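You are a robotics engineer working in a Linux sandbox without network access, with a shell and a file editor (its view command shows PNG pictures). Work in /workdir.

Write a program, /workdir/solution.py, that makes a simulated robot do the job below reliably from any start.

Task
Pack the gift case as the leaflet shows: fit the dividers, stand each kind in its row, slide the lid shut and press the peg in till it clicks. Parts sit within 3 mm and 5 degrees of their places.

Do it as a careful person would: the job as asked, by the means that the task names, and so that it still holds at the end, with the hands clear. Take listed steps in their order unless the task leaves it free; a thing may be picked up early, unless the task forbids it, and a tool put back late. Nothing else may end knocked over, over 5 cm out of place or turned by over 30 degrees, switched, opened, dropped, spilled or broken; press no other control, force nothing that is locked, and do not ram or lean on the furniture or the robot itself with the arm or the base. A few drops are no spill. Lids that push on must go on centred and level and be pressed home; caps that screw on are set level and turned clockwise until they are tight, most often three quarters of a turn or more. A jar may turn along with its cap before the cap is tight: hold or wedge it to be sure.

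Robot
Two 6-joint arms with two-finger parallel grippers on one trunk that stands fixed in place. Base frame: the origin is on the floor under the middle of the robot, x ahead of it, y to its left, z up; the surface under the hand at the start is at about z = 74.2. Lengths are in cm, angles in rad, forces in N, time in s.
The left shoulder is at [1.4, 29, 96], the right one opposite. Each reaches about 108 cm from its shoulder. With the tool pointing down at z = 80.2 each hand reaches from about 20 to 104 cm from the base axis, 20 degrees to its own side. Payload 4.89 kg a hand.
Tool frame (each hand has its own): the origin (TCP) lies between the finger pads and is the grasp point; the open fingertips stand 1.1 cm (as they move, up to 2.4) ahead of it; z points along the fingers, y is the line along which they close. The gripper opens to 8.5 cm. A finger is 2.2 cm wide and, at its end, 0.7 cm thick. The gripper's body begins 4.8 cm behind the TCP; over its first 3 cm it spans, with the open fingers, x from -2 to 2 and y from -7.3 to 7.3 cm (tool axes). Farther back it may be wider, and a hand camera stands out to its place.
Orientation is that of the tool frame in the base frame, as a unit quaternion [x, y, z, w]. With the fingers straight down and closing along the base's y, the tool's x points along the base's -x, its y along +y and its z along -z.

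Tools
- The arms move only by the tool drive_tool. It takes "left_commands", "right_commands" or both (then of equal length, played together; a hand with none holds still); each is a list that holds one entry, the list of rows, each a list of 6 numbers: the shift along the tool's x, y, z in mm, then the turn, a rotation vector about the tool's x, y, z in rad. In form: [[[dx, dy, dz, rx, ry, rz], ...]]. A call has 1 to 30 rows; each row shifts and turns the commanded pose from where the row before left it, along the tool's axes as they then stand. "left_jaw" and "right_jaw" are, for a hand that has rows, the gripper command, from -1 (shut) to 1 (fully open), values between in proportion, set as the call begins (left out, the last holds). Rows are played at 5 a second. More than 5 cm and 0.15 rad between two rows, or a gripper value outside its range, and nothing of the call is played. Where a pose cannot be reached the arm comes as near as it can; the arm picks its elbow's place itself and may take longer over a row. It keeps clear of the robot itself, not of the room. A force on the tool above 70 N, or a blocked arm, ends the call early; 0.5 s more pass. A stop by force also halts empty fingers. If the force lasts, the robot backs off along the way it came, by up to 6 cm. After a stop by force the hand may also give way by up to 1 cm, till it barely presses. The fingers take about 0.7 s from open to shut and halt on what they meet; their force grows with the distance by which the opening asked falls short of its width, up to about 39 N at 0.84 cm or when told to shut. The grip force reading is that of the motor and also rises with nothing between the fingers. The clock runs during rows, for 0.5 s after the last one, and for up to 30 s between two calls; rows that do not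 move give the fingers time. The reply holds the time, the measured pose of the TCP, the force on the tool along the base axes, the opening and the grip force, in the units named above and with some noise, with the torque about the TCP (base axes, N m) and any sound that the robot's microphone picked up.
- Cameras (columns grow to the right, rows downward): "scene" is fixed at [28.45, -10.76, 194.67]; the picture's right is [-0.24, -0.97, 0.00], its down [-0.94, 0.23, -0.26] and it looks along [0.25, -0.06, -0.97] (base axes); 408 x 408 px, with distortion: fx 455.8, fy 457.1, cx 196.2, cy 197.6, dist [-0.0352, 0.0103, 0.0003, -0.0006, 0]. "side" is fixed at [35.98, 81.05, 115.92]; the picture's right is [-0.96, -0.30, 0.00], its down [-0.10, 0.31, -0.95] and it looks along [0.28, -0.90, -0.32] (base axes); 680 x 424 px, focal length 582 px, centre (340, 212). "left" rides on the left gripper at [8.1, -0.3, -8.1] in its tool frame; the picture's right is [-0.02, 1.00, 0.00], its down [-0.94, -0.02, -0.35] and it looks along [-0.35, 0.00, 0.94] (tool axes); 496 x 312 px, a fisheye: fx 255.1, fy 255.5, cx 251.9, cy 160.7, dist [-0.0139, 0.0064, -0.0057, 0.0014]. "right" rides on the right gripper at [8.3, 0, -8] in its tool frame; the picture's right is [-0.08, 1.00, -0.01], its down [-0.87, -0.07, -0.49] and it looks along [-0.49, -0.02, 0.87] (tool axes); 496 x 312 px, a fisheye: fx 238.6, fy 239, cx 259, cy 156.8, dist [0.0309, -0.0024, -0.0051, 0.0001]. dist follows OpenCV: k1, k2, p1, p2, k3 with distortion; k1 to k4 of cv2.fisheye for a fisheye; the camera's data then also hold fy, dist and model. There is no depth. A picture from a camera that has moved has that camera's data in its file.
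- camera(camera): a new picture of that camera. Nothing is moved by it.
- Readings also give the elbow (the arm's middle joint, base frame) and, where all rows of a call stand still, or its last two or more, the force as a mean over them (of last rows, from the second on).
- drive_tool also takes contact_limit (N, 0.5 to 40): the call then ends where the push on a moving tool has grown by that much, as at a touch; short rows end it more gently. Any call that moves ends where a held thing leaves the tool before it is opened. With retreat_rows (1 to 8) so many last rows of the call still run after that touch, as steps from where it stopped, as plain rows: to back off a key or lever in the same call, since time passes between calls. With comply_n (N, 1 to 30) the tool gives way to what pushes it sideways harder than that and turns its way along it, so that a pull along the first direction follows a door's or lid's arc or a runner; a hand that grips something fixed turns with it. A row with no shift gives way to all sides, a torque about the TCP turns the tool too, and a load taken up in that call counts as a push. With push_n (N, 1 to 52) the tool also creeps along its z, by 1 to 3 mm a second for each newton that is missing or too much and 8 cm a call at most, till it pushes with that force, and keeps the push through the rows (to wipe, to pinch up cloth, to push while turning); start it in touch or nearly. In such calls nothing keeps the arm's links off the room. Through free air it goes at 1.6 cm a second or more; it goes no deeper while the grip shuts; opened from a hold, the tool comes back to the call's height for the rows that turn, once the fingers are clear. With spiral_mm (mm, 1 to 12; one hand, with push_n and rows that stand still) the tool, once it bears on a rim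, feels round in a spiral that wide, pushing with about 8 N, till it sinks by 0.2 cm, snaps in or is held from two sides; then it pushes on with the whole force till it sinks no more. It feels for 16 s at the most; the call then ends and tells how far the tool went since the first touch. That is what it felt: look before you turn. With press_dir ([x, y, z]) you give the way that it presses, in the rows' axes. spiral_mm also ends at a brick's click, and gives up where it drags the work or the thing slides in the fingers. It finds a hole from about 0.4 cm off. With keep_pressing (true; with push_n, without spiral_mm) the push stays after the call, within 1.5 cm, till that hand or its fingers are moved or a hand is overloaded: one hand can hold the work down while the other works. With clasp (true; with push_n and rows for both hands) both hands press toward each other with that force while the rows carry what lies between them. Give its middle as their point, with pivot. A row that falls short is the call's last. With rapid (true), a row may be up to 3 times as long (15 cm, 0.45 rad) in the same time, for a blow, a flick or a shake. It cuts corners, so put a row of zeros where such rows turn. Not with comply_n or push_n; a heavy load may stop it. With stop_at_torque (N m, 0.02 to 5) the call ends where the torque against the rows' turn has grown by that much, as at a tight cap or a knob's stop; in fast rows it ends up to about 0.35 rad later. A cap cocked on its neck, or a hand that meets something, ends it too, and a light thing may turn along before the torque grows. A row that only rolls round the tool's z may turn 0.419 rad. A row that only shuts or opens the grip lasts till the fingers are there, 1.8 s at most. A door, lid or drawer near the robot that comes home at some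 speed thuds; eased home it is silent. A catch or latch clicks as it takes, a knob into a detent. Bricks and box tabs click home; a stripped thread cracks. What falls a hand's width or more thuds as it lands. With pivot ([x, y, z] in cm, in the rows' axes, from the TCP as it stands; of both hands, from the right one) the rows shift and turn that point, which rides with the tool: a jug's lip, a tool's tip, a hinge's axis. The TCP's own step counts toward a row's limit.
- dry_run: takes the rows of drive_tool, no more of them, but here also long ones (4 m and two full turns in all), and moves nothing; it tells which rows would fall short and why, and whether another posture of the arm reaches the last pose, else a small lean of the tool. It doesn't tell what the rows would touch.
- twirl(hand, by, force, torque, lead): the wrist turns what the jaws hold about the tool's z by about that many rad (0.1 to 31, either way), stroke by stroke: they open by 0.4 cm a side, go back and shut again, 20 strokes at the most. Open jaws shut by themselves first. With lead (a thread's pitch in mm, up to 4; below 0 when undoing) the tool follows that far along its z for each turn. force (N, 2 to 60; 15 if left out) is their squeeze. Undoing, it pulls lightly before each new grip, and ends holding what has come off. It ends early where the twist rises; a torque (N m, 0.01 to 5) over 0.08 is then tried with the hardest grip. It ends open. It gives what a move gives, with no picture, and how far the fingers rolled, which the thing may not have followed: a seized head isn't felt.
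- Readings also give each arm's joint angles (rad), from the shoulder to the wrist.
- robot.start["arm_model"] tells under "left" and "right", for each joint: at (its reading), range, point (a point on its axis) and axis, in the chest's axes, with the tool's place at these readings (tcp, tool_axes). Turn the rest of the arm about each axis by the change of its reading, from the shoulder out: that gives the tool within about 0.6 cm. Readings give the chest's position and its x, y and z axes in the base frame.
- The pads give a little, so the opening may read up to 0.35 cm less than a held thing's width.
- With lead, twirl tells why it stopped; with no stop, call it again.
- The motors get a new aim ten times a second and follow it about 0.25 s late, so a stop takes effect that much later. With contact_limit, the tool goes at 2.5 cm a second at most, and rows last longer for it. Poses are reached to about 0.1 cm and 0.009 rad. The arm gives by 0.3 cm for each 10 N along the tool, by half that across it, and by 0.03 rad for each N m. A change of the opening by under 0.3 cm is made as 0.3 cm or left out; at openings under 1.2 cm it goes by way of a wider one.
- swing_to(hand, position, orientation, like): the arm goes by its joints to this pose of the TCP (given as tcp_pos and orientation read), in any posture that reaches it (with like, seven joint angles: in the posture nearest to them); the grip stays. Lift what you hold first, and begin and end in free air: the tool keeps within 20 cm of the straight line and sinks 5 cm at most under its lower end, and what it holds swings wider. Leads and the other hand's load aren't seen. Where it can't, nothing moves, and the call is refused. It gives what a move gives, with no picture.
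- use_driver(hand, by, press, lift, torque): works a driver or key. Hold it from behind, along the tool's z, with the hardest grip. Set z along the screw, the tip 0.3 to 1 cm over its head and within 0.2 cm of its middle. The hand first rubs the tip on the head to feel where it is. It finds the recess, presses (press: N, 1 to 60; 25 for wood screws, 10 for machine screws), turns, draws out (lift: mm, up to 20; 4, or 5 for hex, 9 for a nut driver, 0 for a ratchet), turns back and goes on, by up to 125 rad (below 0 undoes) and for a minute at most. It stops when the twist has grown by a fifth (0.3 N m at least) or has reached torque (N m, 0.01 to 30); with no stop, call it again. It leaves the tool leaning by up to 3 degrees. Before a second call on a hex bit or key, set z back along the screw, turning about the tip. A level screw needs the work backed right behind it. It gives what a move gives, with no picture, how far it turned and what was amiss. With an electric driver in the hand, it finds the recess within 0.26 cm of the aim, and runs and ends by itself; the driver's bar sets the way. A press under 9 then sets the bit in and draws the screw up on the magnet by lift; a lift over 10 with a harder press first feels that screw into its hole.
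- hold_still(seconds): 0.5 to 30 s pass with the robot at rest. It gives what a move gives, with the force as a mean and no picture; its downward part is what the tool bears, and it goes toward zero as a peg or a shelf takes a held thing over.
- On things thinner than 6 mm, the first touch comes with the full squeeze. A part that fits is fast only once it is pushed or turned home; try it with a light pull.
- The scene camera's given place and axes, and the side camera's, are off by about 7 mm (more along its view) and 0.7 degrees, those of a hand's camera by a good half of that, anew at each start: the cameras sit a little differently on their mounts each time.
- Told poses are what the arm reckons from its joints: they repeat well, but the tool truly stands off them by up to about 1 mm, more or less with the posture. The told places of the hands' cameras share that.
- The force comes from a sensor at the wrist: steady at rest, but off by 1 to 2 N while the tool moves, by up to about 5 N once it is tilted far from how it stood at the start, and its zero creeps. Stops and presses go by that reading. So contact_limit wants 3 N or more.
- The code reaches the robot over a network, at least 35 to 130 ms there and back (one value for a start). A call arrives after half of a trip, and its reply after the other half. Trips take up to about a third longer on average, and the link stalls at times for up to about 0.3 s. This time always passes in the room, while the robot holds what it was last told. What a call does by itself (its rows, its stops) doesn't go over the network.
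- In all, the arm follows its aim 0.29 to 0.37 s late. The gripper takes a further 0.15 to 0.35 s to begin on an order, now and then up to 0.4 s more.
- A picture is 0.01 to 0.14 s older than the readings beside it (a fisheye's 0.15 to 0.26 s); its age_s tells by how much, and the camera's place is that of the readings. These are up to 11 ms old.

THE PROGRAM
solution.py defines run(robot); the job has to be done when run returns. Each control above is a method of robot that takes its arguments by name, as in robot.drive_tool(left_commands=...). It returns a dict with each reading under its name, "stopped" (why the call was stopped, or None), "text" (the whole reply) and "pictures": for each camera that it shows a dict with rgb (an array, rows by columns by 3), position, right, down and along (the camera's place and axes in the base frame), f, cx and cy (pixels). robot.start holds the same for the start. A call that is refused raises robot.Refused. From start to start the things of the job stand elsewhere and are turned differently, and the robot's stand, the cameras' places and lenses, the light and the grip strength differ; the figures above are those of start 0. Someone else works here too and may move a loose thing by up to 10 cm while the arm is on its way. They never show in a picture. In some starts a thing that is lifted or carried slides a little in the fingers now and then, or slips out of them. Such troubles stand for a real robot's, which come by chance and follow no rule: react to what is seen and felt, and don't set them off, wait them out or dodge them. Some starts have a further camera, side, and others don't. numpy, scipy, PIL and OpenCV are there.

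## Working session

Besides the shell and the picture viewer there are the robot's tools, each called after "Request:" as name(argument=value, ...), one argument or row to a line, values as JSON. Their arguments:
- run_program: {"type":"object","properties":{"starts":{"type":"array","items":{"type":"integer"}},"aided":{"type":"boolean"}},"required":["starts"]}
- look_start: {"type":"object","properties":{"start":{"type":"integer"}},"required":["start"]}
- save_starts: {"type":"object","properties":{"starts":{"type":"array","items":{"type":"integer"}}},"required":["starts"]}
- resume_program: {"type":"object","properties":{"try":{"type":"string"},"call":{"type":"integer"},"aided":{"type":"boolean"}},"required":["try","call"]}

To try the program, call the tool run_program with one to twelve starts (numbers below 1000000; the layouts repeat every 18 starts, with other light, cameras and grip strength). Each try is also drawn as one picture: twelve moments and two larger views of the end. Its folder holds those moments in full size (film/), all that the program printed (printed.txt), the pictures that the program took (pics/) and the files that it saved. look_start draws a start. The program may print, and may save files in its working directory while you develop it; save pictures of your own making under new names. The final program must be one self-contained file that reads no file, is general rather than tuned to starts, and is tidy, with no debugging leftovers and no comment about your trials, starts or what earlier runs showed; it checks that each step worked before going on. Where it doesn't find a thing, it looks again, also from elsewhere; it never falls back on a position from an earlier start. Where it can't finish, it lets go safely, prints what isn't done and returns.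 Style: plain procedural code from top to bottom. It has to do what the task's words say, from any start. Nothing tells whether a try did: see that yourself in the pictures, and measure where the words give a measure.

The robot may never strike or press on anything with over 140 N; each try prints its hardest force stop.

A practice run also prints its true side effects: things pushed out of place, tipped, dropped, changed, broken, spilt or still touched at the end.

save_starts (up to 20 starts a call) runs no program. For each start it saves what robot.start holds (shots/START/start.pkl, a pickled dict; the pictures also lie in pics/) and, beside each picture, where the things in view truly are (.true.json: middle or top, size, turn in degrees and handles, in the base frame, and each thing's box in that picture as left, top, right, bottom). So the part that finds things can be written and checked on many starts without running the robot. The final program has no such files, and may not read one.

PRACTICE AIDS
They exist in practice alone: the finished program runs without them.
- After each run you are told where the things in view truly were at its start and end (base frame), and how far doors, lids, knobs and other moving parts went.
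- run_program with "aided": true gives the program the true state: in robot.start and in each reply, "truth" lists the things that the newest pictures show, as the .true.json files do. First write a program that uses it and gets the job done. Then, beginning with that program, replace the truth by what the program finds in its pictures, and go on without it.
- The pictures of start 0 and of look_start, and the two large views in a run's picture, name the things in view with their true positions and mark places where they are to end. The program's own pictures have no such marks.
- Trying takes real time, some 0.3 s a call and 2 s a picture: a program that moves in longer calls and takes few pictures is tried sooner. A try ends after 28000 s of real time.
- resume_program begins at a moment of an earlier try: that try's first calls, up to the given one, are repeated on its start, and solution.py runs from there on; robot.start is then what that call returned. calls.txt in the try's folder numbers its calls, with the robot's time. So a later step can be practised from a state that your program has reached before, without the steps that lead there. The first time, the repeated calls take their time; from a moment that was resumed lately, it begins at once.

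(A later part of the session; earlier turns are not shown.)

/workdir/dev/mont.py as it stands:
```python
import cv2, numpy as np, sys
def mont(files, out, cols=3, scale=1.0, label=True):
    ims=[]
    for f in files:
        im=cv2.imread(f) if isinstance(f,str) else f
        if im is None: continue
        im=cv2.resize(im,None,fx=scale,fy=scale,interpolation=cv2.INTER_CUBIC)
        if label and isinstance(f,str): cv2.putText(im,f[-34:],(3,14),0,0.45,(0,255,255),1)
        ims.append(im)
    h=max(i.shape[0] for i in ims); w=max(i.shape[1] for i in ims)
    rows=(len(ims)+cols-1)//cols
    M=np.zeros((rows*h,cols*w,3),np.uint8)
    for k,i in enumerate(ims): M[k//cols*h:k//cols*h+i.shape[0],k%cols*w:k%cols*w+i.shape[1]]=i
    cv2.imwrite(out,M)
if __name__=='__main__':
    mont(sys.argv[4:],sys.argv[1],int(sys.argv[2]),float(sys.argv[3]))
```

Request:
run_program(
  starts=[1],
  aided=true,
)

```text
start 1: the program ran to its end; ended at 54 s after 43 calls; force stops 0; side effects: none; picture: runs/003_start1/film.png
truly, at the start (base frame, cm): pine gift case middle [67.5, 7.0, 80.1], turned -90.0 degrees; long divider middle [67.2, 31.3, 77.6], turned 92.0 degrees; short divider middle [74.2, 31.5, 77.6], turned 92.0 degrees; long divider middle [70.7, 31.4, 77.6], turned 92.0 degrees; short divider middle [77.6, 31.6, 77.6], turned 92.0 degrees; small oil bottle middle [45.6, 39.2, 78.7], turned -119.0 degrees; small oil bottle middle [54.0, 36.8, 78.7], turned 7.0 degrees; small oil bottle middle [50.3, -31.8, 78.7], turned 24.0 degrees; small honey jar middle [49.0, -15.6, 78.4], turned 60.0 degrees; small honey jar middle [58.5, -15.0, 78.4], turned -58.0 degrees; small honey jar middle [83.3, 37.7, 78.4], turned 37.0 degrees; round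 paprika tin middle [84.2, 27.0, 78.4], turned -162.0 degrees; round paprika tin middle [50.7, 4.9, 78.4], turned 23.0 degrees; round paprika tin middle [50.4, 18.4, 78.4], turned 10.0 degrees; sliding lid middle [85.0, -29.9, 75.8], turned 110.0 degrees; red locking peg middle [50.9, -23.2, 75.3], turned -138.0 degrees
truly, at the end (base frame, cm): pine gift case middle [67.5, 7.0, 80.1], turned -90.0 degrees; long divider middle [67.2, 31.3, 77.6], turned 92.0 degrees; short divider middle [74.2, 31.5, 77.6], turned 92.0 degrees; long divider middle [70.7, 31.4, 77.6], turned 92.0 degrees; short divider middle [77.6, 31.6, 77.6], turned 92.0 degrees; small oil bottle middle [45.6, 39.2, 78.7], turned -119.0 degrees; small oil bottle middle [54.0, 36.8, 78.7], turned 7.0 degrees; small oil bottle middle [50.3, -31.8, 78.7], turned 24.0 degrees; small honey jar middle [49.0, -15.6, 78.4], turned 60.0 degrees; small honey jar middle [58.5, -15.0, 78.4], turned -58.0 degrees; small honey jar middle [83.3, 37.7, 78.4], turned 37.0 degrees; round paprika tin middle [84.2, 27.0, 78.4], turned -162.0 degrees; round paprika tin middle [50.7, 4.9, 78.4], turned 23.0 degrees; round paprika tin middle [50.4, 18.4, 78.4], turned 10.0 degrees; sliding lid middle [85.0, -29.9, 75.8], turned 110.0 degrees; red locking peg middle [50.9, -23.2, 75.3], turned -138.0 degrees
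], 'yaw': 92.0, 'tilt': 0, 'foot_top_z': [75.0, 80.1]}, {'name': 'short divider', 'centre': [77.6, 31.6, 77.6], 'size': [19.1, 0.3, 5.1], 'yaw': 92.0, 'tilt': 0, 'foot_top_z': [75.0, 80.1]}, {'name': 'small oil bottle', 'centre': [45.6, 39.2, 78.7], 'size': [4.9, 4.9, 8.6], 'yaw': -119.0, 'tilt': 0, 'foot_top_z': [74.4, 83.0]}, {'name': 'small oil bottle', 'centre': [54.0, 36.8, 78.7], 'size': [4.9, 4.9, 8.6], 'yaw': 7.0, 'tilt': 0, 'foot_top_z': [74.4, 83.0]}, {'name': 'small oil bottle', 'centre': [50.3, -31.8, 78.7], 'size': [4.9, 4.9, 8.6], 'yaw': 24.0, 'tilt': 0, 'foot_top_z': [74.4, 83.0]}, {'name': 'small honey jar', 'centre': [49.0, -15.6, 78.4], 'size': [4.9, 4.9, 8.1], 'yaw': 60.0, 'tilt': 0, 'foot_top_z': [74.4, 82.5]}, {'name': 'small honey jar', 'centre': [58.5, -15.0, 78.4], 'size': [4.9, 4.9, 8.1], 'yaw': -58.0, 'tilt': 0, 'foot_top_z': [74.4, 82.5]}, {'name': 'small honey jar', 'centre': [83.3, 37.7, 78.4], 'size': [4.9, 4.9, 8.1], 'yaw': 37.0, 'tilt': 0, 'foot_top_z': [74.4, 82.5]}, {'name': 'round paprika tin', 'centre': [84.2, 27.0, 78.4], 'size': [4.9, 4.9, 8.1], 'yaw': -162.0, 'tilt': 0, 'foot_top_z': [74.4, 82.5]}, {'name': 'round paprika tin', 'centre': [50.7, 4.9, 78.4], 'size': [4.9, 4.9, 8.1], 'yaw': 23.0, 'tilt': 0, 'foot_top_z': [74.4, 82.5]}, {'name': 'round paprika tin', 'centre': [50.4, 18.4, 78.4], 'size': [4.9, 4.9, 8.1], 'yaw': 10.0, 'tilt': 0, 'foot_top_z': [74.4, 82.5]}, {'name': 'sliding lid', 'centre': [85.0, -29.9, 75.8], 'size': [23.2, 20.4, 2.9], 'yaw': 110.0, 'tilt': 0, 'foot_top_z': [74.4, 77.3]}, {'name': 'red locking peg', 'centre': [50.9, -23.2, 75.3], 'size': [1.8, 1.8, 3.7], 'yaw': -138.0, 'tilt': 92, 'foot_top_z': [74.2, 76.4]}], 'pictures': {}}
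time: 54.1
left_tcp_pos: [49.95, 45.02, 107.86]
left_orientation: [0.001, 1.0, 0.0, 0.002]
left_wrist_force: [-0.7, -0.1, 0.4]
left_mean force: [-0.82, 0.02, 0.19]
left_torque: [0.02, -0.11, 0.0]
left_width: 8.53
left_grip_force: 0.0
left_joint angles: [-0.379, -0.164, 0.0, 1.887, 1.728, 1.569, -0.38]
left_elbow: [-0.22, 38.79, 137.9]
right_tcp_pos: [51.64, -22.65, 86.47]
right_orientation: [-0.696, 0.701, -0.108, -0.113]
right_wrist_force: [0.2, -0.5, 0.7]
right_mean force: [0.14, -0.45, 0.61]
right_torque: [0.09, 0.02, 0.01]
right_width: 4.24
right_grip_force: 0.0
right_joint angles: [0.274, 0.293, 0.0, 2.011, 2.208, 1.871, -1.276]
right_elbow: [17.72, -38.01, 136.69]
chest position: [0.0, 0.0, 96.01]
chest axes: [[1.0, 0.0, 0.0], [0.0, 1.0, 0.0], [0.0, 0.0, 1.0]]
```

```bash
cd /workdir; ls runs/003_start1 runs/003_start1/*/ | head -70; cut -c1-260 runs/003_start1/printed.txt | head -120; head -5 runs/003_start1/calls.txt | cut -c1-300
```

```text
runs/003_start1:
calls.txt
film
film.png
pics
pics.pkl
printed.txt
solution.py

runs/003_start1/film/:
00_0s.png
01_6s.png
02_12s.png
03_17s.png
04_23s.png
05_31s.png
06_31s.png
07_37s.png
08_40s.png
09_45s.png
10_53s.png
11_54s.png

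runs/003_start1/pics/:
000_left.json
000_left.png
000_right.json
000_right.png
000_scene.json
000_scene.png
000_side.json
000_side.png
003_left.json
003_left.png
006_left.json
006_left.png
008_left.json
008_left.png
011_left.json
011_left.png
013_left.json
013_left.png
016_left.json
016_left.png
018_left.json
018_left.png
021_left.json
021_left.png
023_left.json
023_left.png
025_left.json
025_left.png
028_left.json
028_left.png
030_left.json
030_left.png
032_left.json
032_left.png
035_left.json
035_left.png
037_scene.json
037_scene.png
039_right.json
039_right.png
041_right.json
041_right.png
044_right.json
044_right.png
046_right.json
046_right.png
['Refused', 'start']
go right [ 50. -45. 108.] err [ 0.   -0.01 -0.02] [-0.002  0.     0.   ] None t 2.1 real 1.38 [] 8.53 [0.7, 0.1, -0.3]
time: 2.1
left_tcp_pos: [70.57, 36.64, 103.73]
left_orientation: [0.001, 1.0, 0.0, 0.0]
left_wrist_force: [-0.4, 0.0, 0.4]
left_torque: [0.01, -0.07, 0.01]
left_width: 8.53
left_grip_force: 0.0
left_joint angles: [-0.126, 0.36, 0.0, 1.412, 1.773, 1.571, -0.127]
left_elbow: [20.98, 43.23, 135.79]
right_tcp_pos: [50.0, -45.01, 107.98]
right_orientation: [0.0, 1.0, 0.001, 0.0]
right_wrist_force: [0.7, 0.1, -0.3]
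right_torque: [0.01, 0.09, 0.0]
right_width: 8.53
right_grip_force: 0.1
right_joint angles: [-0.379, -0.161, 0.0, 1.878, 1.719, 1.569, -0.379]
right_elbow: [-0.01, -38.89, 138.01]
right joints allow a turn about the tool's z of: [3.316, -2.618]
chest position: [0.0, 0.0, 96.01]
chest axes: [[1.0, -0.0001, 0.0], [0.0001, 1.0, -0.0001], [0.0, 0.0001, 1.0]]
{'stopped': None, 'time': 2.1, 'left_tcp_pos': [70.57, 36.64, 103.73], 'left_orientation': [0.001, 1.0, 0.0, 0.0], 'left_wrist_force': [-0.4, 0.0, 0.4], 'left_torque': [0.01, -0.07, 0.01], 'left_width': 8.53, 'left_grip_force': 0.0, 'left_joint angles': [-0.12
go left [ 71.3863017    9.1938816  100.78937917] err [-0.026 -0.044 -0.029] [-0.0063 -0.0025  0.0006] None t 4.5 real 1.68 [] 8.53 [0.4, 1.8, 0.1]
snap 0 left case 0.75
taken
{'stopped': None, 'taken': '', 'truth': [{'name': 'pine gift case', 'centre': [67.5, 7.0, 80.1], 'size': [24.5, 22.1, 11.3], 'yaw': -90.0, 'tilt': 0, 'foot_top_z': [74.4, 85.7]}, {'name': 'long divider', 'centre': [67.2, 31.3, 77.6], 'size': [21.0, 0.3, 5.1], 
go left [70.28873314  8.79194481 93.1335527 ] err [-0.009 -0.002 -0.004] [ 0.0043 -0.0002 -0.0013] None t 6.1 real 1.03 [] 8.53 [0.3, 1.7, 0.8]
snap 1 left case 0.94
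go left [69.29416499  4.21269472 93.1335527 ] err [ 0.036 -0.033  0.006] [-0.0003 -0.003   0.0008] None t 9.6 real 2.32 [] 8.53 [0.5, 0.9, -1.2]
snap 2 left case 0.76
go left [69.04067751 -3.92803992 88.98615583] err [0.079 0.018 0.014] [-0.0001  0.0031 -0.002 ] None t 11.5 real 1.3 [] 8.53 [-0.5, 0.2, 0.3]
snap 3 left open end inside 0.86
go left [69.28964257 20.89179198 95.10760159] err [-0.08   0.068 -0.078] [-0.0001  0.0031 -0.002 ] None t 13.8 real 1.56 [] 8.53 [-0.1, -0.4, 0.1]
snap 4 left closed end outside 0.67
go left [76.73216839  8.54073432 90.94419261] err [ 0.008 -0.021  0.056] [ 0.0082 -0.0006  0.001 ] None t 17.4 real 2.41 [] 8.53 [-0.6, -0.1, -0.6]
snap 5 left back wall inside 0.9
go left [65.7102765   9.79015923 93.1335527 ] err [ 0.05  -0.09   0.006] [-0.0062 -0.0016 -0.0047] None t 20.9 real 2.31 [] 8.53 [-0.8, -0.1, 0.4]
snap 6 left case 0.63
go left [65.95920984 17.93049377 88.98615583] err [-0.029  0.04  -0.016] [ 0.0067  0.0017 -0.0042] None t 22.8 real 1.3 [] 8.53 [0.0, 0.0, -0.2]
snap 7 left closed end inside 0.87
go left [65.90729311 -7.17243704 91.52866866] err [-0.097 -0.028 -0.029] [-0.0026  0.0006  0.0025] None t 25.1 real 1.61 [] 8.53 [-0.1, 0.7, -1.3]
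snap 8 left open end outside 0.66
go left [76.05973093 -5.02321813 89.44119864] err [ 0.07   0.023 -0.001] [-0.0026  0.0006  0.0025] None t 26.9 real 1.19 [] 8.53 [0.3, 0.9, -1.4]
snap 9 left open end outside corner 0.7
go left [76.2863017  33.5938816  97.78937917] err [-0.096 -0.034  0.221] [-0.0026 -0.0045 -0.0067] None t 30.6 real 2.48 [] 8.53 [0.5, 1.2, 0.2]
snap 10 left rack 0.87
go left [76.2863017  33.19194481 89.79952256] err [ 0.034 -0.032 -0.1  ] [ 0.0011 -0.0025  0.0043] None t 32.1 real 1.04 [] 8.53 [0.5, 1.5, 0.3]
snap 11 left rack 0.63
go left [69.50963407 33.19194481 90.10760159] err [-0.02   0.008  0.102] [-0.0017  0.0019  0.0041] None t 34.3 real 1.43 [] 8.53 [-1.0, -0.3, -0.5]
snap 12 left rack 0.72
go left [ 89.60825224  20.2943658  102.5013895 ] err [ 0.042 -0.034 -0.021] [0.    0.003 0.   ] None t 36.6 real 1.53 [] 8.53 [-2.2, -1.0, -1.9]
snap 13 left leaflet 0.86
go left [ 50.  45. 108.] err [-0.03  0.01 -0.15] [ 0.002 -0.008  0.002] None t 39.7 real 2.12 [] 8.53 [-0.3, -0.9, -0.2]
snap 14 scene  0.54
go right [ 85.13807953 -30.6236      88.07851646] err [-0.008  0.024  0.051] [ 0.0003 -0.0022 -0.002 ] None t 42.8 real 2.1 [] 8.53 [-0.5, 0.0, 0.1]
snap 15 right lid 0.71
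go right [ 81.42782572 -30.608       83.4843632 ] err [ 0.002 -0.032  0.016] [ 0.     -0.0016  0.    ] None t 44.8 real 1.36 [] 8.53 [0.7, -0.7, 0.8]
snap 16 right lid 0.7
go right [ 50.64074803 -23.9314      90.3386143 ] err [-0.001  0.101  0.131] [0.     0.0001 0.    ] None t 47.5 real 1.92 [] 8.53 [-0.6, 0.0, -1.2]
snap 17 right peg 0.61
go right [ 51.43541104 -23.9158      86.41841862] err [-0.025 -0.024 -0.078] [0.002  0.0001 0.0003] None t 49.4 real 1.28 [] 0.0 [-0.2, 0.2, -0.4]
snap 18 right peg 0.64
go right [ 51.61622614 -22.66515915  86.41841862] err [0.024 0.015 0.052] [-0.0079 -0.0036  0.0051] None t 53.0 real 2.38 [] 4.24 [0.2, -0.5, 0.5]
snap 19 right peg 0.81
{'stopped': None, 'text': 'right hand would fall short: row 1, 2 (row 1: joint 3 at its end (1 is at the shoulder); short by 8.1 cm and 0.0 rad; another posture of the arm reaches the last pose)', 'right hand would fall short': 'row 1, 2 (row 1: joint 3 at its
time: 54.1
left_tcp_pos: [49.95, 45.02, 107.86]
left_orientation: [0.001, 1.0, 0.0, 0.002]
left_wrist_force: [-0.7, -0.1, 0.4]
left_mean force: [-0.82, 0.02, 0.19]
left_torque: [0.02, -0.11, 0.0]
left_width: 8.53
left_grip_force: 0.0
left_joint angles: [-0.379, -0.164, 0.0, 1.887, 1.728, 1.569, -0.38]
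left_elbow: [-0.22, 38.79, 137.9]
right_tcp_pos: [51.64, -22.65, 86.47]
right_orientation: [-0.696, 0.701, -0.108, -0.113]
right_wrist_force: [0.2, -0.5, 0.7]
right_mean force: [0.14, -0.45, 0.61]
right_torque: [0.09, 0.02, 0.01]
right_width: 4.24
right_grip_force: 0.0
right_joint angles: [0.274, 0.293, 0.0, 2.011, 2.208, 1.871, -1.276]
right_elbow: [17.72, -38.01, 136.69]
chest position: [0.0, 0.0, 96.01]
chest axes: [[1.0, 0.0, 0.0], [0.0, 1.0, 0.0], [0.0, 0.0, 1.0]]
1 2.1 s drive_tool
2 4.5 s drive_tool
3 4.6 s camera
4 6.1 s drive_tool
5 6.1 s camera
```

```bash
cd /workdir; P=runs/003_start1/pics; python3 dev/mont.py v/a.png 2 2 $P/0{03,06,08,11,13,16}_left.png;  python3 dev/mont.py v/b.png 2 2 $P/0{21,23,25,30,32,35}_left.png; python3 dev/mont.py v/c.png 2 2 $P/0{39,41,44,46,48}_right.png $P/037_scene.png; ls $P | tail -8; grep -A1 "^{'stopped': None, 'taken'" runs/003_start1/printed.txt | rev | cut -c1-300 | rev
```

```text
041_right.json
041_right.png
044_right.json
044_right.png
046_right.json
046_right.png
049_right.json
049_right.png[ WARN:0@0.055] global loadsave.cpp:275 findDecoder imread_('runs/003_start1/pics/048_right.png'): can't open/read file: check file path/integrity
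bash: rev: command not found
bash: rev: command not found
```

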